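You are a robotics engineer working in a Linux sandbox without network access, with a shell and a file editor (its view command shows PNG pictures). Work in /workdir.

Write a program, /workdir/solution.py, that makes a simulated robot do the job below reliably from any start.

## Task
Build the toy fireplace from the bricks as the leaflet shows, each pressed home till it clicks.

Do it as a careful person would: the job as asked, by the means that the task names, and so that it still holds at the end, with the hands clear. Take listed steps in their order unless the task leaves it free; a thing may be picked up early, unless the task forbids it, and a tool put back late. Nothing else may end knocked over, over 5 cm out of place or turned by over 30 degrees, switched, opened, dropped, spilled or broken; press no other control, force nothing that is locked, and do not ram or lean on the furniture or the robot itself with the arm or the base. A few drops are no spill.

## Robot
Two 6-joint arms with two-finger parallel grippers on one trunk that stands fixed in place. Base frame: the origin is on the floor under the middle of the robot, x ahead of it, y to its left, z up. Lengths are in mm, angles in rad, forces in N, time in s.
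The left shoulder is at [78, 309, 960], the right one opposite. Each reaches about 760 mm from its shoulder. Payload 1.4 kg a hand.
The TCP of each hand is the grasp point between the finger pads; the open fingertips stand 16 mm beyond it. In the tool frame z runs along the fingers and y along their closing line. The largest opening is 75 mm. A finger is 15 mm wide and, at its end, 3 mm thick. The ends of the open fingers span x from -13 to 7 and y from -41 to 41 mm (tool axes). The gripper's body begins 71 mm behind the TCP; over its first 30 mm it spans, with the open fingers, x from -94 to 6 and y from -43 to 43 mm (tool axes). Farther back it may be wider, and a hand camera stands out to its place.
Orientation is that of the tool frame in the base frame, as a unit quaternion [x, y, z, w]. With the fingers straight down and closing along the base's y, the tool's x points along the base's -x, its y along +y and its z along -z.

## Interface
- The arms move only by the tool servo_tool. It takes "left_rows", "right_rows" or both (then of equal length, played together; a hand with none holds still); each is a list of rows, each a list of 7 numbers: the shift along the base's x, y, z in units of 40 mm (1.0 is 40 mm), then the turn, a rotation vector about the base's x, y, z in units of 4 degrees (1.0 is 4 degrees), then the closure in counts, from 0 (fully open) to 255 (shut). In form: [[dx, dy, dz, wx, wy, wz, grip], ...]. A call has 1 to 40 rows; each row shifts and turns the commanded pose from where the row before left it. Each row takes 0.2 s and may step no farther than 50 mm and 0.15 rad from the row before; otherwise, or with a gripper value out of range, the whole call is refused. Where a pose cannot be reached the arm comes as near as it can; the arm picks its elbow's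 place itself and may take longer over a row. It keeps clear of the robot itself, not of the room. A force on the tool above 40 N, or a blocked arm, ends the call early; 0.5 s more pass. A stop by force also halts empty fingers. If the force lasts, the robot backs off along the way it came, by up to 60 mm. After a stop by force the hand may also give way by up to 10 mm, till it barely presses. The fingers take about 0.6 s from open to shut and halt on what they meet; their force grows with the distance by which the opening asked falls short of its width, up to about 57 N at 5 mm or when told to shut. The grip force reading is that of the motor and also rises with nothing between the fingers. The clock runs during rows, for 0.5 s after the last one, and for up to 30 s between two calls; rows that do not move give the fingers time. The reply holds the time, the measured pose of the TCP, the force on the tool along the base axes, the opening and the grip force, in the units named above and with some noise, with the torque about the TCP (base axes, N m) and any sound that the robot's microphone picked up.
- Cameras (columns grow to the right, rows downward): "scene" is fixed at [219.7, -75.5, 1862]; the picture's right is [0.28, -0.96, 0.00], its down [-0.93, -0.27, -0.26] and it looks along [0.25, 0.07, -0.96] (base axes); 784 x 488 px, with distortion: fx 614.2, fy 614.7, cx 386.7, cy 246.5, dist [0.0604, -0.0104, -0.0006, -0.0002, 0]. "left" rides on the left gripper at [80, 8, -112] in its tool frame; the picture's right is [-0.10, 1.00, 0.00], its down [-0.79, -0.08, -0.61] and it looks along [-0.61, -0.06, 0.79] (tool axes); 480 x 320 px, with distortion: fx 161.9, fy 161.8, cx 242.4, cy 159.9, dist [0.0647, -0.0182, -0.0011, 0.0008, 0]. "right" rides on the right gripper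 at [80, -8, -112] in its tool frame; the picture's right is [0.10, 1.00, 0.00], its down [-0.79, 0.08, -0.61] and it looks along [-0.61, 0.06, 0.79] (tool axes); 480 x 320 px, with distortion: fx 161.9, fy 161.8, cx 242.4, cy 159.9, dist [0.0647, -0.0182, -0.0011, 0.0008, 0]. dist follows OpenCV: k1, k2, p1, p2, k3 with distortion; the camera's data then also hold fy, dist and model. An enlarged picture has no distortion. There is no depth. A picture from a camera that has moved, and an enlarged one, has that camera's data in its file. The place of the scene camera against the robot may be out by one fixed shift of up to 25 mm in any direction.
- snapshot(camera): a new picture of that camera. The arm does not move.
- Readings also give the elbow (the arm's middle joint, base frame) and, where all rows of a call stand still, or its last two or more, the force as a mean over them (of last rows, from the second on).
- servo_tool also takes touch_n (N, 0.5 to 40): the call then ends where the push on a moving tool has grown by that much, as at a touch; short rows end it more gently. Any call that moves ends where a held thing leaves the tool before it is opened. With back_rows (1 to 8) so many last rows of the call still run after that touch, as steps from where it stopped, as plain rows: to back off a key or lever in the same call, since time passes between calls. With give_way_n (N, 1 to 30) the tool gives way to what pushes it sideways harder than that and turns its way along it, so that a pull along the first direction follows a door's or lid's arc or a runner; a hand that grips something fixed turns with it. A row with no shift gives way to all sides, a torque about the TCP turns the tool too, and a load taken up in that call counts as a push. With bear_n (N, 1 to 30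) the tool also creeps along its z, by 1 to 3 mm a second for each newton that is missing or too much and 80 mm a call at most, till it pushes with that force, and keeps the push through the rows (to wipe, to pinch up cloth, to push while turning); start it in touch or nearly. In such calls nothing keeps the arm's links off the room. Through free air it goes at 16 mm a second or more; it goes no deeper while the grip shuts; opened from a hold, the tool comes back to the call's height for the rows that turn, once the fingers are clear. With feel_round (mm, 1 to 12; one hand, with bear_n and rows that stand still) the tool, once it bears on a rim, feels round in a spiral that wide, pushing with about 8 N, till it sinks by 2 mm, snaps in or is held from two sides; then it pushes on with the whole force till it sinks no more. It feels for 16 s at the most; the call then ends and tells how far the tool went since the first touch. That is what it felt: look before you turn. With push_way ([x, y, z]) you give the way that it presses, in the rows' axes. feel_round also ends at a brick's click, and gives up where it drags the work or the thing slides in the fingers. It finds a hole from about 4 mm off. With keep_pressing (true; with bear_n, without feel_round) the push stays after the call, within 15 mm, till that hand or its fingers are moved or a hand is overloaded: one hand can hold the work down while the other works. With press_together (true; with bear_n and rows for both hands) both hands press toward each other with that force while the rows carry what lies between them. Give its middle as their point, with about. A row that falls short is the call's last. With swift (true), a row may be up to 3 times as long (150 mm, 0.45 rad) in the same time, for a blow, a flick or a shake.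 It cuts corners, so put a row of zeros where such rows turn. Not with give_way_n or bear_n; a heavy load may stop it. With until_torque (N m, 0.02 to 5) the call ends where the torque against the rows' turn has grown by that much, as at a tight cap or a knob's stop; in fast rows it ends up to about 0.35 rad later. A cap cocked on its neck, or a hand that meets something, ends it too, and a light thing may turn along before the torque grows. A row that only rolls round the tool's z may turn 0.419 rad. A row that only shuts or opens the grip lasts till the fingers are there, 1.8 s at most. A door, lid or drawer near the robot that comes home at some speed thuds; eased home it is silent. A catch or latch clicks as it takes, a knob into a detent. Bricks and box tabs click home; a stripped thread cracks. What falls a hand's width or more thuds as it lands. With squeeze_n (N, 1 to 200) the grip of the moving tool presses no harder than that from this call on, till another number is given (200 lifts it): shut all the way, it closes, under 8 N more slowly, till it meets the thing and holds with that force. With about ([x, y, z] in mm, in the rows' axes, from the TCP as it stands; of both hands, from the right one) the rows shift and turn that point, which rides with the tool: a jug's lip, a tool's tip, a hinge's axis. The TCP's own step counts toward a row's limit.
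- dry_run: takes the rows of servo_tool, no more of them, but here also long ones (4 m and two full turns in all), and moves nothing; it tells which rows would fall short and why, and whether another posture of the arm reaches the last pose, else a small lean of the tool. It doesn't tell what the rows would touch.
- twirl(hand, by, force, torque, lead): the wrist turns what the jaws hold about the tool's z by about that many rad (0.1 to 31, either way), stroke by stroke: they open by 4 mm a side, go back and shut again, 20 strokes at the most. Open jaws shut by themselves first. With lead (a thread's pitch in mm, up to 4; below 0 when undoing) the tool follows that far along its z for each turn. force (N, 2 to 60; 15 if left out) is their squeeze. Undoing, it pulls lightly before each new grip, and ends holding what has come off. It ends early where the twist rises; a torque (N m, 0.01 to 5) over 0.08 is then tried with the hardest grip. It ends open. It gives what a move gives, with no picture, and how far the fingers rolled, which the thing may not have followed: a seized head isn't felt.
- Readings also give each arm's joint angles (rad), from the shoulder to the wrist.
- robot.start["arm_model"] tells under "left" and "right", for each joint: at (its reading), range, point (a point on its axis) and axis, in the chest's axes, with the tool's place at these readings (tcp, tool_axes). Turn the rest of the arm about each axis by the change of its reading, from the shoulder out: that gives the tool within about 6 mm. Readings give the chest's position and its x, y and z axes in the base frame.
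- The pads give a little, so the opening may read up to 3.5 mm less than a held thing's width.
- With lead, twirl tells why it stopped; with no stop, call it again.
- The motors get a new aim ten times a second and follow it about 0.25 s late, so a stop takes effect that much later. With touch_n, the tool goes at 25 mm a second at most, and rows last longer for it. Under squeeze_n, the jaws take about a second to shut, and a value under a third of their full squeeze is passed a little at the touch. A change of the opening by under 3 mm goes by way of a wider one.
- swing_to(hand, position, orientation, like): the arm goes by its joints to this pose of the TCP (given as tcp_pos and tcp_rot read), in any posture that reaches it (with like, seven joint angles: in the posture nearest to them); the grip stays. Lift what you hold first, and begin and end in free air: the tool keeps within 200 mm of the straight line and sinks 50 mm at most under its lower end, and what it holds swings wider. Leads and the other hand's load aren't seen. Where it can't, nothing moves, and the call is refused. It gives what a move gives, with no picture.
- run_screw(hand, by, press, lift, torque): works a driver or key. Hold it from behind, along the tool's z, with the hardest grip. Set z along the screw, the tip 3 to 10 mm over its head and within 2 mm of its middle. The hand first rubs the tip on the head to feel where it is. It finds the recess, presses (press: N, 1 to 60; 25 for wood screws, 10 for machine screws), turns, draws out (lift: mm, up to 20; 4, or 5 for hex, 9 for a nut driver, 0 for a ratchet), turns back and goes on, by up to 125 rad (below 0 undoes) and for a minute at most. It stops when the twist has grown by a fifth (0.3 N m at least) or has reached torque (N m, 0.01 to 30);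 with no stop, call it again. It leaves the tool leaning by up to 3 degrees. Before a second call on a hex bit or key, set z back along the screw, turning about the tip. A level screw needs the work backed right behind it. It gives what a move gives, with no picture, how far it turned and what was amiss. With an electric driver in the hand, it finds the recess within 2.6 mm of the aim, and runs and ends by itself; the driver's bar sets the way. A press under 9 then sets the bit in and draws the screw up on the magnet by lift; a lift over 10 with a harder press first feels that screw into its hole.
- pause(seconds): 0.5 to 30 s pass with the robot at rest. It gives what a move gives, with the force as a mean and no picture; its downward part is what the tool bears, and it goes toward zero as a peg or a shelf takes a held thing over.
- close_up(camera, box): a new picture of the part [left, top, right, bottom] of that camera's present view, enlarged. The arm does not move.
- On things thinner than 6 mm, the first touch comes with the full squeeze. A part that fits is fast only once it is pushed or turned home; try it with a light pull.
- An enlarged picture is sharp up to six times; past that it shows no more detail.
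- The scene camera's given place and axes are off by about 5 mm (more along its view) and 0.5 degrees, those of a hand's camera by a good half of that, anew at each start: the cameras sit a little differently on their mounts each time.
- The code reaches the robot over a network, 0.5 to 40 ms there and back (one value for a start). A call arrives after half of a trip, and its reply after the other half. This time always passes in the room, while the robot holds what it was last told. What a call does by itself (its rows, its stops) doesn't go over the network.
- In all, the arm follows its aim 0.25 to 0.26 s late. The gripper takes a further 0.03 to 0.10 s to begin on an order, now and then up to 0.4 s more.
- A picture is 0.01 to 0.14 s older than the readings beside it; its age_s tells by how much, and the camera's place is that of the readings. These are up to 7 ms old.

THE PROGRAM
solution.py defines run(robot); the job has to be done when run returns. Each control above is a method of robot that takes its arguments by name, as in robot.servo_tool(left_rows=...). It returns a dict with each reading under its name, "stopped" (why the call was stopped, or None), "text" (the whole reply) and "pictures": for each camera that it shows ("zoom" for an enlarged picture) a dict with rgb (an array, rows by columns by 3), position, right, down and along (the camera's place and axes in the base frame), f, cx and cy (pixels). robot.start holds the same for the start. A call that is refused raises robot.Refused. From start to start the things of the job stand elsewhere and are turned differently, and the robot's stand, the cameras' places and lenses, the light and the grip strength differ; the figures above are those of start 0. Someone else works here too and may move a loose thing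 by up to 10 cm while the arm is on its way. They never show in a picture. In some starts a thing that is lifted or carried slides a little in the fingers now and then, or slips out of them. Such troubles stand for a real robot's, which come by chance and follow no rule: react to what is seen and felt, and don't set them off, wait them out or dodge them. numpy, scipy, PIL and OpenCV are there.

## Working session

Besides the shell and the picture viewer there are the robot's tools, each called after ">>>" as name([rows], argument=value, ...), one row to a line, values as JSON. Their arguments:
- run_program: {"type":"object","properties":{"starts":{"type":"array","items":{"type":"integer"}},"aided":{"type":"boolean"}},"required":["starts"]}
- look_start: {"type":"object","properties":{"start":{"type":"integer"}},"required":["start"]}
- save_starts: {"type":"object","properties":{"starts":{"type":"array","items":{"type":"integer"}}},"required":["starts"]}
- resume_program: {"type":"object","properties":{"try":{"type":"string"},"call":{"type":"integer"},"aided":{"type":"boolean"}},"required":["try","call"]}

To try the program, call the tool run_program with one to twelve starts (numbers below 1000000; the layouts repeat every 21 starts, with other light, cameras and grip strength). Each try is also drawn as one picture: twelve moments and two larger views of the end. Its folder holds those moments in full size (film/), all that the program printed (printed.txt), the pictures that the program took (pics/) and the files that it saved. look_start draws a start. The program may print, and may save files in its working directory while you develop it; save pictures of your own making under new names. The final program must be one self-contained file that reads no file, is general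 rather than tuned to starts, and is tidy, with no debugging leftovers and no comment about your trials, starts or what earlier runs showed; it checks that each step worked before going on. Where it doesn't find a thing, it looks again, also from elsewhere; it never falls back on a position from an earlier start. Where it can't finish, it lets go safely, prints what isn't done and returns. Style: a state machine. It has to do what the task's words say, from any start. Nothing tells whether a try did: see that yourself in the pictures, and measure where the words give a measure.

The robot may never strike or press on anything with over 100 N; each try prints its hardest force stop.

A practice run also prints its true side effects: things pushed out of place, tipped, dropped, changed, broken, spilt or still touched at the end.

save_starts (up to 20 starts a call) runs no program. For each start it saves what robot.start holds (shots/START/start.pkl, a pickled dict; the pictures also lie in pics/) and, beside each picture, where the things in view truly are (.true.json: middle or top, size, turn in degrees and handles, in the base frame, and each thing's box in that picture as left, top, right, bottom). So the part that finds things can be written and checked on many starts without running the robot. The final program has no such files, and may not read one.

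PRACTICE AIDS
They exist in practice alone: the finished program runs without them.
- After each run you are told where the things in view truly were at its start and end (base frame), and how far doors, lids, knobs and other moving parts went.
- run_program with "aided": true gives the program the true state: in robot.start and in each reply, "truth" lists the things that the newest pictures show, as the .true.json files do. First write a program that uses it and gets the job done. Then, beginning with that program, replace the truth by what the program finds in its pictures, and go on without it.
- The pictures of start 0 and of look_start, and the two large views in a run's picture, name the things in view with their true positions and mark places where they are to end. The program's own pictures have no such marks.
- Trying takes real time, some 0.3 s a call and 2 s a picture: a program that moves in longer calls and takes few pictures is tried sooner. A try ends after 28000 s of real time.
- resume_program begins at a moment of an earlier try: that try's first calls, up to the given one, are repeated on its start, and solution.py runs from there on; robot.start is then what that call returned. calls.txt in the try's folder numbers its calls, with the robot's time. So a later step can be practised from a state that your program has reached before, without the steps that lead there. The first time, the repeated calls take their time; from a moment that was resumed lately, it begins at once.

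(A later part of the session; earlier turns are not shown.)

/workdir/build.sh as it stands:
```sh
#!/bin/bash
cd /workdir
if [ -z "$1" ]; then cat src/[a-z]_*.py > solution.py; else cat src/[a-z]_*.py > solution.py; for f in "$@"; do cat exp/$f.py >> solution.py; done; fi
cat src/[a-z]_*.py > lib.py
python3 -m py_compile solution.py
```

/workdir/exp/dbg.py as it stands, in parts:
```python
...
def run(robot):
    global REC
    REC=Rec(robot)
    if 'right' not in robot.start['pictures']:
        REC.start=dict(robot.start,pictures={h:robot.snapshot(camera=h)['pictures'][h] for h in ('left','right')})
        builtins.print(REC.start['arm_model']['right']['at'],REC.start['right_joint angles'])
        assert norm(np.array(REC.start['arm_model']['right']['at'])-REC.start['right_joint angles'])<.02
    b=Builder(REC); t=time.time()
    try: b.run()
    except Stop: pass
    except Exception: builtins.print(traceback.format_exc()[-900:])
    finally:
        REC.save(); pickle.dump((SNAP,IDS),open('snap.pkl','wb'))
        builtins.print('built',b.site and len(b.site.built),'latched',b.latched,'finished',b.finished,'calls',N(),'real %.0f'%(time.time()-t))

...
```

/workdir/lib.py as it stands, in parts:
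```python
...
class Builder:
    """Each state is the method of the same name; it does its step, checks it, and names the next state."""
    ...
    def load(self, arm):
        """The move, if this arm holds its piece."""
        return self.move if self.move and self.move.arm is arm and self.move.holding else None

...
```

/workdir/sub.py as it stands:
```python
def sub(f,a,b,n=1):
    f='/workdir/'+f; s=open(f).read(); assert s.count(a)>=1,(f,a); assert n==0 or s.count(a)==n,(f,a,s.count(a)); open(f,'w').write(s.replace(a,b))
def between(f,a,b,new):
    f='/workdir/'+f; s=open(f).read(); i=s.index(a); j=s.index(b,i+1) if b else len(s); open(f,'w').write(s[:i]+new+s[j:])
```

```bash
cd /workdir && cat > mkstarts.py <<'E'
import pickle,sys,numpy as np
D={}
for r in sys.argv[1:]:
    st=pickle.load(open(f'/workdir/runs/{r}/log.pkl','rb'))[0]
    D[str(st['arm_model']['right']['at'])]={h:{k:(np.asarray(v).tolist() if not isinstance(v,str) else v) for k,v in st['pictures'][h].items() if k!='rgb'} for h in ('left','right')}
open('/workdir/exp/starts.py','w').write('STARTS='+repr(D)+'\n')
E
./py mkstarts.py 022_start4 022_start27 022_start29 021_start27; ./py - <<'E'
from sub import *
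between('exp/dbg.py',"        REC.start=dict(robot.start,pictures","    b=Builder(REC)","""        REC.start=dict(robot.start,pictures={h:dict(p,rgb=np.zeros((320,480,3),np.uint8)) for h,p in STARTS[str(robot.start['arm_model']['right']['at'])].items()})
""")
E
./build.sh rec dbg cfg floor starts
```

```text
(no output)
```

>>> resume_program(try="022_start4", call=264, aided=true)

```text
start 4: the program ran to its end; ended at 1704 s after 535 calls; force stops 0; side effects: toy fireplace on the floor; picture: runs/025_start4/film.png
truly, at the start (base frame, mm): green base plate middle [402.0, 6.0, 745.0], turned 176.0 degrees; black one-by-four brick middle [260.0, 360.0, 752.0], turned 132.0 degrees; black one-by-four brick middle [287.0, -416.0, 752.0], turned 55.0 degrees; orange two-by-two sloped brick middle [262.0, -335.0, 752.0], turned -6.0 degrees; beige two-by-three building plate middle [476.0, 154.0, 745.0], turned 92.0 degrees; beige two-by-three building plate middle [438.0, -117.0, 745.0], turned -73.0 degrees; red two-by-two brick middle [262.0, 171.0, 752.0], turned -134.0 degrees; red two-by-two brick middle [578.0, 263.0, 752.0], turned 104.0 degrees; red two-by-two brick middle [400.0, -246.0, 752.0], turned -154.0 degrees; white two-by-six arch brick middle [511.0, -244.0, 752.0], turned -171.0 degrees; white one-by-two brick middle [558.0, -74.0, 752.0], turned 167.0 degrees; white one-by-two brick middle [523.0, 220.0, 752.0], turned 51.0 degrees; brown two-by-four building plate middle [275.0, 432.0, 745.0], turned -11.0 degrees; brown two-by-four building plate middle [357.0, 225.0, 745.0], turned -61.0 degrees; grey two-by-two sloped brick middle [278.0, -68.0, 752.0], turned -97.0 degrees; grey two-by-two sloped brick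 middle [400.0, -357.0, 752.0], turned 125.0 degrees
truly, at the end (base frame, mm): green base plate middle [398.0, 9.0, 745.0], turned 174.0 degrees; black one-by-four brick middle [372.0, -42.0, 759.0], turned 36.0 degrees; black one-by-four brick middle [344.0, -370.0, 752.0], turned 57.0 degrees; orange two-by-two sloped brick middle [344.0, -135.0, 752.0], turned 89.0 degrees; beige two-by-three building plate middle [476.0, 154.0, 745.0], turned 92.0 degrees; beige two-by-three building plate middle [425.0, -171.0, 745.0], turned -78.0 degrees; red two-by-two brick middle [424.0, 338.0, 752.0], turned 120.0 degrees; red two-by-two brick middle [575.0, 279.0, 752.0], turned -131.0 degrees; red two-by-two brick middle [465.0, -446.0, 752.0], turned -176.0 degrees; white two-by-six arch brick middle [551.0, -363.0, 752.0], turned -123.0 degrees; white one-by-two brick middle [568.0, -22.0, 748.0], turned 174.0 degrees; white one-by-two brick middle [480.0, 266.0, 752.0], turned -30.0 degrees; brown two-by-four building plate middle [486.0, -284.0, 745.0], turned 90.0 degrees; brown two-by-four building plate middle [357.0, 225.0, 745.0], turned -61.0 degrees; grey two-by-two sloped brick middle [264.0, 95.0, 746.0], turned -61.0 degrees; grey two-by-two sloped brick middle [400.0, -357.0, 752.0], turned 125.0 degrees
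built 0 latched 0 finished False calls 535 real 1851
```

```bash
cd /workdir; grep -v " id \[" runs/025_start4/log.txt | cut -c1-150
```

```text
8 FIND_PLATE -> CALIBRATE
39 CALIBRATE -> SURVEY
  base [398.2 11.3 742.8 0.0 0.0 176.3]
102 SURVEY -> CHOOSE
  loose 7 missing ['black 1x4 brick', 'orange sloped brick', 'red 2x2 brick', 'white 1x2 brick', 'brown 2x4 plate', 'grey sloped brick', 'yellow round
102 CHOOSE -> SEARCH
     109 any ['black 1x4 brick'] [373 -73 753] [0.77] h -10.8
     110 any ['black 1x4 brick'] [486 -25 753] [0.74] h -8.6
     111 any ['black 1x4 brick'] [409 -339 753] [0.68] h -20.8
     112 any ['red 2x2 brick'] [409 -234 753] [0.88] h -2.9 red 2x2 brick [403.1 -231.9 758.8] lean 91 True
     113 any ['white 1x2 brick'] [370 -41 758] [0.78] h -0.4 white 1x2 brick [364.5 -26.8 760.1] lean 111 True
     114 any ['brown 2x4 plate'] [479 -1 753] [0.90] h -2.4 brown 2x4 plate [483.8 -1.5 754.3] lean 14 True
     115 any ['grey sloped brick'] [375 -59 753] [0.83] h -16.6
     123 any ['black 1x4 brick'] [517 610 753] [0.56] h -26.1
     124 any ['black 1x4 brick'] [428 610 753] [0.52] h -4.4
     125 any ['black 1x4 brick'] [498 197 753] [0.62] h -13.3
     126 any ['red 2x2 brick'] [570 279 753] [0.92] h -1.2 red 2x2 brick [578.1 281.4 755.6] lean 180 True
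     127 any ['white 1x2 brick'] [505 178 753] [0.85] h -0.6 white 1x2 brick [503.0 182.4 750.7] lean 90 True
     133 any ['red 2x2 brick'] [651 359 755] [0.90] h -1.4 red 2x2 brick [637.2 358.3 758.7] lean 90 True
     138 any ['black 1x4 brick'] [580 -266 753] [0.72] h 2.0 black 1x4 brick [593.4 -277.4 756.6] lean 139 True
     139 any ['grey sloped brick'] [599 -295 753] [0.89] h -2.3
     140 any ['grey sloped brick'] [597 -257 753] [0.77] h -10.4
     146 any ['grey sloped brick'] [261 -101 753] [0.88] h -1.6 grey sloped brick [250.6 -112.8 750.4] lean 140 True
     151 any ['yellow round brick'] [215 -185 753] [0.91] h -0.0 yellow round brick [217.4 -185.4 750.5] lean 91 True
     160 any ['orange sloped brick'] [274 -361 755] [0.93] h -2.1 orange sloped brick [267.2 -359.1 750.3] lean 140 True
     169 any ['yellow round brick'] [257 82 755] [0.92] h 1.3 yellow round brick [256.8 80.9 750.5] lean 90 True
184 SEARCH -> SURVEY
  loose 18 missing ['red 2x2 brick'] doubts []
FLOOR ['red 2x2 brick']
184 CHOOSE -> PICK
===== 0 red 2x2 brick right spin 0 tilt 0 [-1.7 0.0 2.2] [398 -223 89] [460 -436 89]
   fallen: w 32 tool 31>40 piece 91>20
    187 sight [0.80] [35.2 3.1 -0.2 0.1 0.7 0.2] z 14.3
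    189 sight [0.82] [20.7 0.2 -0.7 0.2 -0.2 1.0] z 14.4
    191 sight [0.82] [0.2 -2.3 -0.6 -0.2 -0.1 -0.1] z 14.4
    193 sight [0.79] [-0.2 -1.9 -0.8 -0.2 -0.2 -0.1] z 14.6
195 PICK -> TUMBLE
    197 hand [0.83] [0.2 0.0 1.4 -0.4 1.1 0.1] w 31.3
200 TUMBLE -> CHOOSE
200 CHOOSE -> SEARCH
204 SEARCH -> CHOOSE
  loose 18 missing [] doubts []
204 CHOOSE -> PICK
===== 0 white 1x2 brick right spin 0 tilt 0 [-0.0 -2.0 3.2] [374 -24 -70] [475 -231 24]
   fallen: w 32 tool 40>0 piece 111>90
    207 sight [0.58] [6.8 34.6 -15.4 1.3 -6.7 -3.3] z 23.9
    207 sight  [6.8 34.6 -15.4 1.3 -6.7 -3.3] z 23.9
    210 sight [0.54] [-1.4 20.5 -9.8 -0.1 -0.5 -0.2] z 23.9
    210 sight  [-1.4 20.5 -9.8 -0.1 -0.5 -0.2] z 23.9
210 PICK -> None
!! PICK: the white 1x2 brick is not where it was
213 RECOVER -> CHOOSE
213 CHOOSE -> SEARCH
     218 any ['white 1x2 brick'] [361 -20 764] [0.72] h 4.2 white 1x2 brick [370.4 -21.1 755.8] lean 122 True
218 SEARCH -> CHOOSE
  loose 18 missing [] doubts []
218 CHOOSE -> PICK
===== 0 brown 2x4 plate right spin 0 tilt 0 [22.8 0.0 1.5] [483 -1 163] [480 -281 -90]
   fallen: w 32 tool 16>20 piece 14>10
    220 sight [0.87] [11.2 3.9 33.5 0.0 -0.6 0.1] z 5.6
    222 sight [0.83] [3.2 1.7 14.4 0.2 0.0 -0.2] z 5.9
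    224 sight [0.83] [-0.4 0.6 0.1 0.1 0.1 -0.2] z 5.6
226 PICK -> TUMBLE
    228 hand [0.90] [0.5 -0.3 0.2 0.5 -0.2 0.5] w 30.8
231 TUMBLE -> CHOOSE
231 CHOOSE -> SEARCH
235 SEARCH -> CHOOSE
  loose 18 missing [] doubts []
235 CHOOSE -> PICK
===== 0 red 2x2 brick left spin 0 tilt 0 [9.1 0.0 17.5] [578 281 -0] [480 331 -64]
   fallen: w 32 tool 40>40 piece 180>100
    238 sight [0.94] [1.2 1.0 -33.2 0.1 0.7 0.3] z 23.2
    240 sight [0.92] [0.1 0.6 -20.8 -0.0 0.0 0.2] z 23.5
    242 sight [0.87] [0.8 -0.4 0.4 0.0 0.1 -0.4] z 23.8
244 PICK -> TUMBLE
    246 hand [0.83] [-0.8 0.1 -0.6 0.0 -0.3 0.4] w 31.0
249 TUMBLE -> CHOOSE
249 CHOOSE -> SEARCH
     254 any ['red 2x2 brick'] [488 323 754] [0.88] h -0.5 red 2x2 brick [481.3 327.7 758.9] lean 90 True
254 SEARCH -> CHOOSE
  loose 18 missing [] doubts []
254 CHOOSE -> PICK
===== 0 white 1x2 brick left spin 0 tilt 0 [-0.0 -2.0 16.0] [492 183 65] [453 420 86]
   fallen: w 32 tool 1>50 piece 90>40
    256 sight [0.85] [-1.4 32.5 0.4 -0.3 -0.3 0.1] z 8.2
    258 sight [0.81] [0.2 13.5 -0.0 0.3 -0.1 0.1] z 8.7
    260 sight [0.81] [0.4 2.4 -0.3 0.2 -0.1 0.0] z 8.4
    262 sight [0.80] [0.3 0.2 0.5 0.1 -0.0 0.1] z 8.2
264 PICK -> TUMBLE
    266 hand [0.81] [-0.1 -0.7 -0.3 -0.3 0.1 0.2] w 30.3
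269 TUMBLE -> CHOOSE
269 CHOOSE -> SEARCH
     274 any ['white 1x2 brick'] [467 420 754] [0.79] h 1.1 white 1x2 brick [467.2 419.1 750.9] lean 90 True
274 SEARCH -> CHOOSE
  loose 18 missing [] doubts []
274 CHOOSE -> PICK
===== 0 red 2x2 brick left spin 0 tilt 0 [9.5 0.0 17.0] [631 367 -42] [425 491 91]
   fallen: w 32 tool 30>30 piece 90>90
    276 sight [0.77] [-32.5 -0.5 3.5 0.5 0.3 0.5] z 16.4
    278 sight [0.77] [-29.7 -0.2 1.6 0.1 0.1 -0.0] z 16.7
    280 sight [0.83] [1.4 -0.2 0.4 -0.3 -0.3 0.2] z 17.7
282 PICK -> TUMBLE
    284 hand [0.87] [-1.7 -0.0 -1.0 0.0 0.7 -0.1] w 30.8
287 TUMBLE -> CHOOSE
287 CHOOSE -> SEARCH
     292 any ['red 2x2 brick'] [425 510 755] [0.86] h 0.4 red 2x2 brick [421.5 502.5 758.8] lean 90 True
292 SEARCH -> CHOOSE
  loose 18 missing [] doubts []
292 CHOOSE -> PICK
===== 0 black 1x4 brick right spin 0 tilt 0 [-0.0 -2.0 3.2] [600 -277 -39] [327 -556 -56]
   fallen: w 63 tool 49>40 piece 139>50
    296 sight [0.68] [-6.1 41.4 -23.8 0.6 0.8 -8.5] z 10.5
    296 sight  [-6.1 41.4 -23.8 0.6 0.8 -8.5] z 10.5
    299 sight [0.46] [-2.2 9.4 -17.5 1.3 -0.2 -0.7] z 10.5
    299 sight  [-2.2 9.4 -17.5 1.3 -0.2 -0.7] z 10.5
299 PICK -> None
!! PICK: the black 1x4 brick is not where it was
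302 RECOVER -> CHOOSE
302 CHOOSE -> SEARCH
     306 any ['black 1x4 brick'] [601 -644 753] [0.64] h -22.6
     307 any ['black 1x4 brick'] [646 -644 753] [0.59] h -26.9
     308 any ['black 1x4 brick'] [723 -313 753] [0.56] h -42.5
308 SEARCH -> SURVEY
  loose 17 missing ['black 1x4 brick'] doubts []
FLOOR ['red 2x2 brick', 'black 1x4 brick']
308 CHOOSE -> PICK
===== 0 grey sloped brick right spin 0 tilt 0 [1.9 0.0 10.3] [244 -113 1] [460 -531 -81]
   fallen: w 32 tool 30>50 piece 140>60
    310 sight [0.78] [-21.0 -2.9 -25.7 0.8 -0.2 -0.7] z 13.8
    312 sight [0.77] [-15.0 -0.6 -19.1 0.3 0.0 -0.5] z 13.9
    314 sight [0.82] [0.2 0.3 -1.0 -0.0 0.2 -0.3] z 14.3
316 PICK -> TUMBLE
    318 hand [0.91] [-1.7 -0.0 0.6 -0.3 0.2 -0.2] w 30.6
321 TUMBLE -> CHOOSE
321 CHOOSE -> SEARCH
     326 any ['grey sloped brick'] [472 -567 753] [0.85] h -0.6 grey sloped brick [463.1 -551.7 750.2] lean 139 True
326 SEARCH -> CHOOSE
  loose 17 missing [] doubts []
326 CHOOSE -> PICK
===== 0 yellow round brick right spin 0 tilt 0 [1.7 0.0 8.6] [208 -191 26] [396 -500 0]
   fallen: w 15 tool 31>40 piece 91>20
    328 sight [0.86] [-33.6 -1.8 -0.5 0.1 0.3 0.0] z 8.1
    330 sight [0.81] [-12.8 -1.2 -0.4 0.5 0.4 -0.1] z 8.9
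    332 sight [0.81] [-1.6 -0.2 -0.4 -0.4 0.1 -0.1] z 8.2
334 PICK -> TUMBLE
    336 hand [0.81] [1.2 0.1 0.7 0.4 -0.2 0.1] w 14.4
339 TUMBLE -> CHOOSE
339 CHOOSE -> SEARCH
343 SEARCH -> CHOOSE
  loose 17 missing [] doubts []
343 CHOOSE -> PICK
===== 0 orange sloped brick right spin 0 tilt 0 [1.9 0.0 3.9] [261 -355 -14] [340 -129 81]
   fallen: w 32 tool 30>50 piece 140>60
    345 sight [0.93] [-22.5 -0.0 -27.0 0.1 -0.1 -0.3] z 13.4
    347 sight [0.93] [-10.8 -0.3 -13.9 0.2 -0.0 -0.1] z 13.8
    349 sight [0.93] [0.1 0.5 0.2 -0.2 0.0 0.1] z 13.6
351 PICK -> TUMBLE
    353 hand [0.86] [-0.5 -0.0 -0.3 0.1 -0.2 0.0] w 31.2
356 TUMBLE -> CHOOSE
356 CHOOSE -> SEARCH
361 SEARCH -> CHOOSE
  loose 17 missing [] doubts []
361 CHOOSE -> PICK
===== 0 yellow round brick right spin 0 tilt 0 [2.0 0.0 16.3] [267 80 123] [455 -389 47]
   fallen: w 15 tool 11>10 piece 90>90
    363 sight [0.83] [-33.6 2.1 0.8 -0.4 -1.4 -0.3] z 7.7
    365 sight [0.81] [-14.3 0.7 -1.1 0.5 -0.0 0.4] z 8.5
    367 sight [0.78] [-1.4 -0.7 0.9 -0.1 -0.0 0.1] z 8.4
369 PICK -> TUMBLE
    371 hand [0.83] [1.2 -0.1 -1.4 0.2 0.0 -0.1] w 14.4
374 TUMBLE -> CHOOSE
374 CHOOSE -> SEARCH
     380 any ['yellow round brick'] [461 -376 755] [0.87] h -2.4 yellow round brick [461.6 -375.8 750.5] lean 90 True
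380 SEARCH -> CHOOSE
  loose 17 missing [] doubts []
380 CHOOSE -> PICK
===== 0 white 1x2 brick right spin 0 tilt 0 [-0.0 -2.0 2.9] [379 -19 -49] [500 -107 169]
   fallen: w 32 tool 43>40 piece 122>40
    383 sight [0.57] [-6.3 28.9 -10.5 5.3 -0.1 5.2] z 19.4
    383 sight  [-6.3 28.9 -10.5 5.3 -0.1 5.2] z 19.4
    386 sight [0.76] [-2.2 12.1 -13.0 4.9 0.6 -0.6] z 22.0
    386 sight  [-2.2 12.1 -13.0 4.9 0.6 -0.6] z 22.0
    388 sight [0.73] [-0.1 15.2 -6.4 0.2 0.3 -0.3] z 22.2
    391 sight [0.58] [0.2 1.3 -10.9 -2.0 0.9 -1.4] z 23.7
    391 sight  [0.2 1.3 -10.9 -2.0 0.9 -1.4] z 23.7
    394 sight [0.47] [3.8 -2.0 15.2 -2.8 -0.2 0.8] z 23.7
    394 sight  [3.8 -2.0 15.2 -2.8 -0.2 0.8] z 23.7
394 PICK -> None
!! PICK: the white 1x2 brick is not where it was
397 RECOVER -> CHOOSE
397 CHOOSE -> SEARCH
401 SEARCH -> SURVEY
  loose 16 missing ['white 1x2 brick'] doubts []
FLOOR ['red 2x2 brick', 'black 1x4 brick', 'white 1x2 brick']
401 CHOOSE -> PICK
===== 0 red 2x2 brick left spin 0 tilt 0 [-9.3 0.0 8.3] [481 338 68] [421 338 -60]
   fallen: w 32 tool 40>40 piece 90>10
    404 sight [0.92] [32.2 -1.8 4.2 -0.4 -0.0 -1.2] z 17.1
    406 sight [0.90] [27.9 0.5 0.8 -0.2 0.2 -0.2] z 17.9
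    408 sight [0.87] [0.7 -1.1 0.4 -0.5 0.8 0.2] z 17.6
410 PICK -> TUMBLE
    412 hand [0.89] [-0.4 0.1 -0.2 0.4 -0.6 -0.1] w 30.8
415 TUMBLE -> CHOOSE
415 CHOOSE -> SEARCH
419 SEARCH -> CHOOSE
  loose 16 missing [] doubts []
419 CHOOSE -> PICK
===== 0 white 1x2 brick left spin 0 tilt 0 [-0.0 -2.0 15.7] [457 419 71] [477 275 146]
   fallen: w 32 tool 10>50 piece 90>30
    421 sight [0.77] [-0.7 32.2 1.9 1.7 0.5 1.5] z 9.9
    423 sight [0.89] [-1.6 11.8 0.3 -2.8 -0.0 -0.4] z 10.9
    425 sight [0.88] [0.1 0.3 1.0 -0.6 0.0 -0.3] z 11.0
427 PICK -> TUMBLE
    429 hand [0.80] [-0.1 -1.3 -0.3 -1.3 0.1 0.4] w 30.5
432 TUMBLE -> CHOOSE
432 CHOOSE -> SEARCH
436 SEARCH -> CHOOSE
  loose 16 missing [] doubts []
436 CHOOSE -> PICK
===== 0 red 2x2 brick left spin 0 tilt 0 [5.8 0.0 9.9] [427 493 -46] [576 293 -111]
   fallen: w 32 tool 10>50 piece 90>50
    438 sight [0.87] [31.0 3.2 -0.4 -0.1 -1.0 0.6] z 18.1
    440 sight [0.86] [14.4 0.2 1.9 -0.0 -0.7 0.4] z 18.2
    442 sight [0.85] [-0.7 0.1 0.2 -0.1 0.0 -0.1] z 18.6
444 PICK -> TUMBLE
    446 hand [0.83] [0.3 -0.0 0.2 -0.2 -0.1 -0.1] w 30.9
449 TUMBLE -> CHOOSE
449 CHOOSE -> SEARCH
453 SEARCH -> CHOOSE
  loose 16 missing [] doubts []
453 CHOOSE -> PICK
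===== 0 grey sloped brick right spin 0 tilt 0 [0.7 0.0 11.5] [463 -545 -39] [263 94 48]
   fallen: w 32 tool 21>20 piece 139>140
    456 sight [0.83] [-21.7 0.3 -25.9 0.4 -1.1 0.4] z 14.5
    458 sight [0.84] [-14.5 1.7 -18.6 0.0 -0.6 0.2] z 14.8
    460 sight [0.82] [-0.4 0.6 -0.8 0.2 0.4 -0.3] z 14.4
462 PICK -> TUMBLE
    464 hand [0.75] [-1.6 0.1 0.1 0.7 -1.3 0.4] w 30.9
467 TUMBLE -> CHOOSE
467 CHOOSE -> SEARCH
     473 any ['grey sloped brick'] [335 84 753] [0.76] h 6.7 grey sloped brick [330.7 80.8 770.2] lean 44 True
473 SEARCH -> CHOOSE
  loose 16 missing [] doubts []
473 CHOOSE -> PICK
===== 0 yellow round brick right spin 0 tilt 0 [1.9 0.0 2.5] [456 -385 43] [457 -385 59]
   fallen: w 15 tool 21>40 piece 90>30
    476 sight [0.76] [-31.9 -0.3 1.2 0.6 1.2 0.1] z 8.5
    478 sight [0.78] [-16.0 0.1 -0.2 0.3 -1.9 -0.2] z 7.1
    480 sight [0.88] [-0.0 -1.4 -1.5 0.0 -0.3 0.0] z 6.7
482 PICK -> TUMBLE
    484 hand [0.91] [-0.0 0.0 2.2 0.0 0.4 -0.0] w 14.6
487 TUMBLE -> CHOOSE
487 CHOOSE -> SEARCH
491 SEARCH -> CHOOSE
  loose 16 missing [] doubts []
491 CHOOSE -> PICK
===== 0 grey sloped brick right spin 0 tilt 0 [0.0 0.0 1.2] [331 88 7] [260 100 0]
   fallen: w 32 tool 44>0 piece 44>0
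    494 sight [0.24] [1.1 21.6 23.6 0.0 -0.1 -0.4] z 19.8
    494 sight  [1.1 21.6 23.6 0.0 -0.1 -0.4] z 19.8
494 PICK -> None
!! PICK: the grey sloped brick is not where it was
497 RECOVER -> CHOOSE
497 CHOOSE -> SEARCH
     505 any ['grey sloped brick'] [605 93 755] [0.66] h -19.0
     506 any ['grey sloped brick'] [334 77 755] [0.73] h 3.1 grey sloped brick [334.2 61.5 762.1] lean 64 True
506 SEARCH -> CHOOSE
  loose 16 missing [] doubts []
506 CHOOSE -> PICK
===== 0 grey sloped brick left spin 0 tilt 0 [1.0 0.0 1.5] [335 71 -83] [458 440 0]
   fallen: w 32 tool 34>20 piece 64>10
    509 sight [0.53] [-28.0 1.5 14.6 0.3 -0.1 -0.1] z 14.7
    509 sight  [-28.0 1.5 14.6 0.3 -0.1 -0.1] z 14.7
509 PICK -> None
!! PICK: the grey sloped brick is not where it was
512 RECOVER -> CHOOSE
512 CHOOSE -> SEARCH
     519 any ['grey sloped brick'] [564 -13 755] [0.53] h -7.7
     520 any ['grey sloped brick'] [639 102 755] [0.62] h -2.9
     521 any ['grey sloped brick'] [284 110 755] [0.61] h -4.1
     522 any ['grey sloped brick'] [598 33 755] [0.71] h -6.0 grey sloped brick [600.9 34.5 755.0] lean 134 True
522 SEARCH -> CHOOSE
  loose 16 missing [] doubts []
522 CHOOSE -> RAKE
===== 0 grey sloped brick right spin 0 tilt 0 [-12.6 -16.2 -2.2] [608 35 65] [566 8 65]
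   fallen: w 0 tool 40>40 piece 134>134
    526 sight [0.39] [-14.1 -7.7 -14.1 0.3 0.2 0.1] z 19.7
    526 sight  [-14.1 -7.7 -14.1 0.3 0.2 0.1] z 19.7
526 RAKE -> None
!! RAKE: the grey sloped brick is not where it was
529 RECOVER -> CHOOSE
529 CHOOSE -> SEARCH
     534 any ['grey sloped brick'] [567 -20 754] [0.57] h -6.7
     535 any ['grey sloped brick'] [605 -51 754] [0.68] h -6.9
535 SEARCH -> SURVEY
  loose 15 missing ['grey sloped brick'] doubts []
FLOOR ['red 2x2 brick', 'black 1x4 brick', 'white 1x2 brick', 'grey sloped brick']
```

```bash
cd /workdir && ls && wc -l src/*.py && cat build.sh
```

```text
__pycache__
build.sh
dev.py
exp
lg.sh
lib.py
mkstarts.py
mont.py
ns.py
pics
pics.py
py
replay.py
runs
seg.sh
shots
show.sh
sl.py
solution.py
src
src019
src021
st.py
start0
sub.py
tmp
tr.sh
   161 src/a_base.py
   152 src/b_shapes.py
   347 src/c_vision.py
   249 src/d_arm.py
   206 src/e_table.py
   545 src/f_plan.py
   730 src/g_builder.py
  2390 total
run 017 (2 of 6): drag works; brick sat 3 mm higher in fingers than at last sight (hand had not sunk; 2-3.5 mm shifts in pad plane occur in many starts) broke in-hand fit; model hid loose brick from camera at pick
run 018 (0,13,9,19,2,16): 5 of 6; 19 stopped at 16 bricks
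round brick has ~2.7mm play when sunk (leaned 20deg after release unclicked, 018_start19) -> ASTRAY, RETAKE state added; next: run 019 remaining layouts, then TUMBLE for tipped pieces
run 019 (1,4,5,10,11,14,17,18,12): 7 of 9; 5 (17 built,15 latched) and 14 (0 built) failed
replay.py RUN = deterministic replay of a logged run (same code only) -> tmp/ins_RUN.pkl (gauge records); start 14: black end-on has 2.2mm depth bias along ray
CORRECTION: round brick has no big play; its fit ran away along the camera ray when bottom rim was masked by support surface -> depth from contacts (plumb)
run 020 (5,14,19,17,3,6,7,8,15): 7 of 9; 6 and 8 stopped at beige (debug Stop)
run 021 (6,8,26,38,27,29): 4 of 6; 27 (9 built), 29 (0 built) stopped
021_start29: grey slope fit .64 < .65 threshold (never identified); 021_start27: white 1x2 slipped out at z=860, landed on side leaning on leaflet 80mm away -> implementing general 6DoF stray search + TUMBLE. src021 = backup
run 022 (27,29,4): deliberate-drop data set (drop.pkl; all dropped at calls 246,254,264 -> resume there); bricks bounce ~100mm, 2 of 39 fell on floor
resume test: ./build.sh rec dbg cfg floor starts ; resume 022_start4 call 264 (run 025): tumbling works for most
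#!/bin/bash
cd /workdir
if [ -z "$1" ]; then cat src/[a-z]_*.py > solution.py; else cat src/[a-z]_*.py > solution.py; for f in "$@"; do cat exp/$f.py >> solution.py; done; fi
cat src/[a-z]_*.py > lib.py
python3 -m py_compile solution.py
```

```bash
cd /workdir && cat src/a_base.py src/b_shapes.py
```

```text
"""Builds the toy fireplace of the leaflet on the green base plate."""
import copy
import enum
import functools
import itertools
import re

import cv2
import numpy as np
from scipy.sparse.csgraph import connected_components
from scipy.spatial import ConvexHull, cKDTree
from scipy.spatial.transform import Rotation

# ---------------------------------------------------------------- poses (4 x 4, mm)

UP = np.array([0.0, 0.0, 1.0])
COMPASS = np.array([(1.0, 0, 0), (-1, 0, 0), (0, 1, 0), (0, -1, 0)])
DEG = np.pi / 180


def pose(place=(0, 0, 0), axes=np.eye(3)):
    T = np.eye(4)
    T[:3, :3], T[:3, 3] = axes, place
    return T


def shift(x=0.0, y=0.0, z=0.0):
    return pose((x, y, z))


def turn(x=0.0, y=0.0, z=0.0):
    return pose(axes=cv2.Rodrigues(np.array([x, y, z], float))[0])


def inv(T):
    return pose(-T[:3, :3].T @ T[:3, 3], T[:3, :3].T)


def carry(T, points):
    return np.asarray(points, float) @ T[:3, :3].T + T[:3, 3]


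def from_twist(v):
    return shift(*v[:3]) @ turn(*v[3:])


def to_twist(T):
    return np.r_[T[:3, 3], Rotation.from_matrix(T[:3, :3]).as_rotvec()]


def between(a, b, t):
    spin = to_twist(b @ inv(a))[3:]
    return pose(a[:3, 3] + (b - a)[:3, 3] * t, (turn(*(spin * t)) @ a)[:3, :3])


def yaw_of(T):
    return np.arctan2(T[1, 0] - T[0, 1], T[0, 0] + T[1, 1])


def lean_of(T):
    return np.arccos(np.clip(T[2, 2], -1, 1))


def wrap(angle, period=2 * np.pi):
    return (angle + period / 2) % period - period / 2


def levelled(T, z=None):
    return shift(T[0, 3], T[1, 3], T[2, 3] if z is None else z) @ turn(z=yaw_of(T))


def nearest_twin(T, like, period):
    """Of the poses that a brick's symmetry makes look alike, the one nearest to the given one."""
    return T @ turn(z=period * round(yaw_of(inv(T) @ like) / period))


def norm(v):
    return np.linalg.norm(v, axis=-1)


def unit(v):
    return v / np.maximum(norm(v), 1e-9)[..., None]


def dot(a, b):
    return (a * b).sum(-1)


def lowest(T, points):
    """The height of the lowest of the points, for one pose or several."""
    return (T[..., 2, :3] @ points.T).min(-1) + T[..., 2, 3]


def first_of(options):
    return next(filter(None, options), None)


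FINGERS_DOWN = turn(y=np.pi)


# ---------------------------------------------------------------- kinematics

class Chain:
    """The six joints of one arm: a turret, three parallel hinges and a two-joint wrist."""

    def __init__(self, model, chest):
        used = [i for i, axis in enumerate(model["axis"]) if norm(np.array(axis)) > 0.5]
        self.at = np.array(model["at"])[used]
        self.limits = np.array(model["range"])[used]
        self.points = carry(chest, np.array(model["point"])[used])
        self.axes = unit(np.array(model["axis"])[used] @ chest[:3, :3].T)
        self.tool = chest @ pose(model["tcp"], Rotation.from_matrix(np.array(model["tool_axes"]).T).as_matrix())
        p, a = self.points, self.axes
        self.foot = p[0, :2]
        self.wrist = carry(inv(self.tool), p[4] + a[4] * dot(p[5] - p[4], a[4]))
        self.shoulder = np.array([norm(p[1, :2] - self.foot), p[1, 2]])
        self.upper, self.fore = norm(p[2] - p[1]), norm(p[3] - p[2])
        self.drop = norm(np.cross(p[3] - p[4], a[4]))
        out = unit(np.r_[p[3, :2] - self.foot, 0])
        side = np.cross(UP, out)
        self.signs = np.sign(dot(a, np.array([UP, side, side, side, out, self.tool[:3, 2]])))
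        self.zero = self.at - self.signs * self._angles(self.tool[None])[0][0]

    def _angles(self, T):
        wrist = T[:, :3, :3] @ self.wrist + T[:, :3, 3]
        flat = wrist[:, :2] - self.foot
        out = np.c_[unit(flat), np.zeros(len(T))]
        side = np.cross(UP, out)
        z = T[:, :3, 2]
        pitch = np.arctan2(-dot(z, out), -z[:, 2])
        fifth = out * np.cos(pitch)[:, None] - UP * np.sin(pitch)[:, None]
        r = norm(flat) + self.drop * np.sin(pitch) - self.shoulder[0]
        h = wrist[:, 2] + self.drop * np.cos(pitch) - self.shoulder[1]
        span = np.hypot(r, h)
        elbow = np.arccos(np.clip((span ** 2 - self.upper ** 2 - self.fore ** 2)
                                  / (2 * self.upper * self.fore), -1, 1))
        lift = np.arctan2(r, h) - np.arctan2(self.fore * np.sin(elbow), self.upper + self.fore * np.cos(elbow))
        roll = np.arctan2(dot(T[:, :3, 1], fifth), -dot(T[:, :3, 0], fifth))
        angles = np.c_[np.arctan2(flat[:, 1], flat[:, 0]), lift, elbow, pitch - lift - elbow,
                       np.arcsin(np.clip(dot(z, side), -1, 1)), roll]
        return angles, self.upper + self.fore - span

    def joints(self, T):
        return self.zero + self.signs * self._angles(T[None])[0][0]

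    def room(self, poses, offsets=0, reserve=2):
        """For each tool pose, the least distance of a joint from its end (rad); below 0 it is out of reach."""
        angles, slack = self._angles(np.reshape(poses, (-1, 4, 4)))
        q = self.zero + self.signs * angles - offsets
        ends = np.minimum(q - self.limits[:, 0], self.limits[:, 1] - q).min(1)
        return np.minimum(ends, (slack - reserve) / 100).reshape(np.shape(poses)[:-2])

    def forward(self, q):
        """The tool's pose, and each joint's point and axis."""
        T, points, axes = np.eye(4), [], []
        for p, a, angle in zip(self.points, self.axes, q - self.at):
            points.append(carry(T, p))
            axes.append(T[:3, :3] @ a)
            T = T @ pose(p) @ turn(*(a * angle)) @ pose(-p)
        return T @ self.tool, np.array(points), np.array(axes)


# ---------------------------------------------------------------- the bricks and the leaflet

PITCH, BRICK, PLATE = 16.0, 19.2, 6.4
STUD_RADIUS, STUD_BORE, STUD_HEIGHT = 4.65, 2.9, 4.25
SEAM, WALL, TUBE_RADIUS = 0.2, 2.8, 6.5


def prism(profile, half_width):
    return np.array([(x, y, z) for y in (-half_width, half_width) for x, z in profile], float)


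def line_samples(a, b, spacing=1.2):
    count = max(2, int(norm(b - a) / spacing))
    along = (np.arange(count)[:, None] + 0.5) / count
    return np.c_[a + along * (b - a), np.tile(unit(b - a), (count, 1))]


def ring_samples(centre, radius, count):
    a = (np.arange(count) + 0.5) * 2 * np.pi / count
    return np.c_[centre + radius * np.c_[np.cos(a), np.sin(a), 0 * a], -np.sin(a), np.cos(a), 0 * a]


class Solid:
    """A convex body."""

    def __init__(self, corners, planes=None):
        self.corners = np.asarray(corners, float)
        self.planes = np.unique(ConvexHull(corners).equations.round(6), axis=0) if planes is None else planes

    def moved(self, T):
        return Solid(carry(T, self.corners), self.planes @ inv(T))

    def gap(self, points):
        return (points @ self.planes[:, :3].T + self.planes[:, 3]).max(-1)

    def hides(self, points, margin):
        """Which of the points it hides from an eye at the origin, when grown by the margin."""
        rate = points @ self.planes[:, :3].T
        rate[np.abs(rate) < 1e-9] = 1e-9
        t = (margin - self.planes[:, 3]) / rate
        return np.where(rate < 0, t, 0).max(1) < np.minimum(np.where(rate > 0, t, 1).min(1), 1)


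class Shape:
    """A kind of brick. Its origin is the middle of its underside; x runs along it, and down a slope."""

    def __init__(self, name, colour, nx, ny, height, form="box", seam=SEAM):
        self.name, self.colour, self.height, self.form = name, np.array(colour), height, form
        self.half = a, b = np.array([nx, ny]) * PITCH / 2 - seam
        count = {"slope": 1, "round": 24}.get(form, 4 if nx == ny else 2)
        self.period = 2 * np.pi / count
        self.twins = np.array([turn(z=k * self.period) for k in range(count)])
        cells = [((i - (nx - 1) / 2) * PITCH, (j - (ny - 1) / 2) * PITCH, height)
                 for i in range(nx) for j in range(ny)]
        self.sockets = 2 * ny if form == "arch" else nx * ny
        self.studs = np.array([c for c in cells if form != "slope" or c[0] < 0])
        if form == "round":
            edges = [ring_samples((0, 0, z), a, 40) for z in (0, height)]
            self.solids = [Solid(np.vstack(edges)[::2, :3])]
        else:
            profile = [(-a, 0), (a, 0), (a, height), (-a, height)]
            parts = [profile]
            if form == "slope":
                profile = [(-a, 0), (a, 0), (a, PLATE), (-SEAM, height), (-a, height)]
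                parts = [profile]
            elif form == "arch":
                leg, crown = a - PITCH + 2 * SEAM, height - PLATE
                profile = [(leg, 0), (a, 0), (a, height), (-a, height), (-a, 0), (-leg, 0)]
                parts = [[(s * leg, 0), (s * a, 0), (s * a, height), (s * leg, height)] for s in (-1, 1)]
                parts.append([(-a, crown), (a, crown), (a, height), (-a, height)])
            self.solids = [Solid(prism(part, b)) for part in parts]
            c, n = prism(profile, b), len(profile)
            edges = [line_samples(c[i], c[i + n]) for i in range(n)]
            edges += [line_samples(c[i + k], c[(i + 1) % n + k]) for i in range(n - (form == "arch")) for k in (0, n)]
        outline = sum(map(len, edges))
        for stud in self.studs:
            top = stud + UP * STUD_HEIGHT
            edges += [ring_samples(top, STUD_RADIUS, 16), ring_samples(top, STUD_BORE, 16),
                      ring_samples(stud, STUD_RADIUS, 8)]
        self.edges = np.vstack(edges)
        self.edges[:, 2] = np.maximum(self.edges[:, 2], seam)
        self.on_stud = np.arange(len(self.edges)) >= outline
        self.underside = self.hollow(nx, ny)
        self.corners = np.vstack([s.corners for s in self.solids])
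        self.radius = norm(self.corners[:, :2]).max()
        self.middle = UP * (height + STUD_HEIGHT / 2) / 2
        self.hull = Solid(self.edges[ConvexHull(self.edges[:, :3]).vertices, :3])
        self.skin = self.edges[::2, :3]

    def hollow(self, nx, ny):
        """The edges that show from below only: the inner rim of the walls, and the tubes."""
        if self.form == "round":
            return ring_samples(0 * UP, STUD_RADIUS, 24)
        rim = np.array([(1, 1, 0), (1, -1, 0), (-1, -1, 0), (-1, 1, 0)]) * np.r_[self.half - WALL, 0]
        edges = [line_samples(rim[k - 1], rim[k]) for k in range(4)]
        for x, y in itertools.product(np.arange(1, nx) - nx / 2, np.arange(1, ny) - ny / 2):
            edges += [ring_samples((x * PITCH, y * PITCH, 0), radius, 20) for radius in (STUD_RADIUS, TUBE_RADIUS)]
        edges = np.vstack(edges)
        return edges[np.min([solid.gap(edges[:, :3]) for solid in self.solids], 0) < 0.1]


def alone(shape):
    return [(shape, np.eye(4))]


# A colour is a tint (red, green, blue) and a brightness, as logarithms against those of the table.
GREY, IVORY = (0.07, -0.02, -0.05, -0.05), (0.1, -0.02, -0.08, 0.36)
BASE = Shape("green base plate", (-0.3, 0.6, -0.3, -0.8), 10, 6, PLATE)
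BLACK = Shape("black 1x4 brick", (0.1, -0.01, -0.09, -1.1), 4, 1, BRICK, seam=0.35)
FLAME = Shape("orange sloped brick", (0.85, 0.07, -0.92, -0.15), 2, 2, BRICK, "slope")
HEARTH = Shape("beige 2x3 plate", (0.26, 0.04, -0.3, 0.09), 3, 2, PLATE)
RED = Shape("red 2x2 brick", (0.92, -0.38, -0.54, -0.48), 2, 2, BRICK)
ARCH = Shape("white arch", IVORY, 6, 2, BRICK, "arch")
WHITE = Shape("white 1x2 brick", IVORY, 2, 1, BRICK)
MANTEL = Shape("brown 2x4 plate", (0.43, -0.03, -0.4, -0.78), 4, 2, PLATE)
HOOD = Shape("grey sloped brick", GREY, 2, 2, BRICK, "slope")
CHIMNEY = Shape("grey 2x2 brick", GREY, 2, 2, BRICK)
CANDLE = Shape("yellow round brick", (0.76, 0.37, -1.13, -0.17), 1, 1, BRICK, "round", seam=0.3)


class Goal:
    """A brick's place on the base plate, by the column and the row (from the back) of its middle."""

    def __init__(self, shape, column, row, height=0.0, yaw=0):
        self.shape = shape
        self.place = shift((column - 4.5) * PITCH, (2.5 - row) * PITCH, PLATE + height) @ turn(z=yaw * DEG)


SHELF = 3 * BRICK + PLATE
LEAFLET = (
    (Goal(BLACK, 4.5, 0),),
    (Goal(BLACK, 4.5, 0, BRICK),),
    (Goal(FLAME, 4.5, 1.5, yaw=-90),),
    (Goal(HEARTH, 3, 3.5), Goal(HEARTH, 6, 3.5)),
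    (Goal(RED, 1.5, 1.5), Goal(RED, 7.5, 1.5)),
    (Goal(RED, 1.5, 1.5, BRICK), Goal(RED, 7.5, 1.5, BRICK)),
    (Goal(ARCH, 4.5, 1.5, 2 * BRICK), Goal(WHITE, 1, 1.5, 2 * BRICK, 90), Goal(WHITE, 8, 1.5, 2 * BRICK, 90)),
    (Goal(MANTEL, 2.5, 1.5, 3 * BRICK), Goal(MANTEL, 6.5, 1.5, 3 * BRICK)),
    (Goal(HOOD, 3.5, 1.5, SHELF, 180), Goal(HOOD, 5.5, 1.5, SHELF)),
    (Goal(CHIMNEY, 4.5, 1.5, SHELF + BRICK), Goal(CANDLE, 1, 2, SHELF), Goal(CANDLE, 8, 2, SHELF)),
)
GOALS = [goal for step in LEAFLET for goal in step]
KINDS = list(dict.fromkeys(goal.shape for goal in GOALS))


def parts_of(built):
    return alone(BASE) + [(goal.shape, goal.place) for goal in built]


def skin_of(parts):
    return np.vstack([np.zeros((0, 3))] + [carry(place, shape.skin) for shape, place in parts])
```

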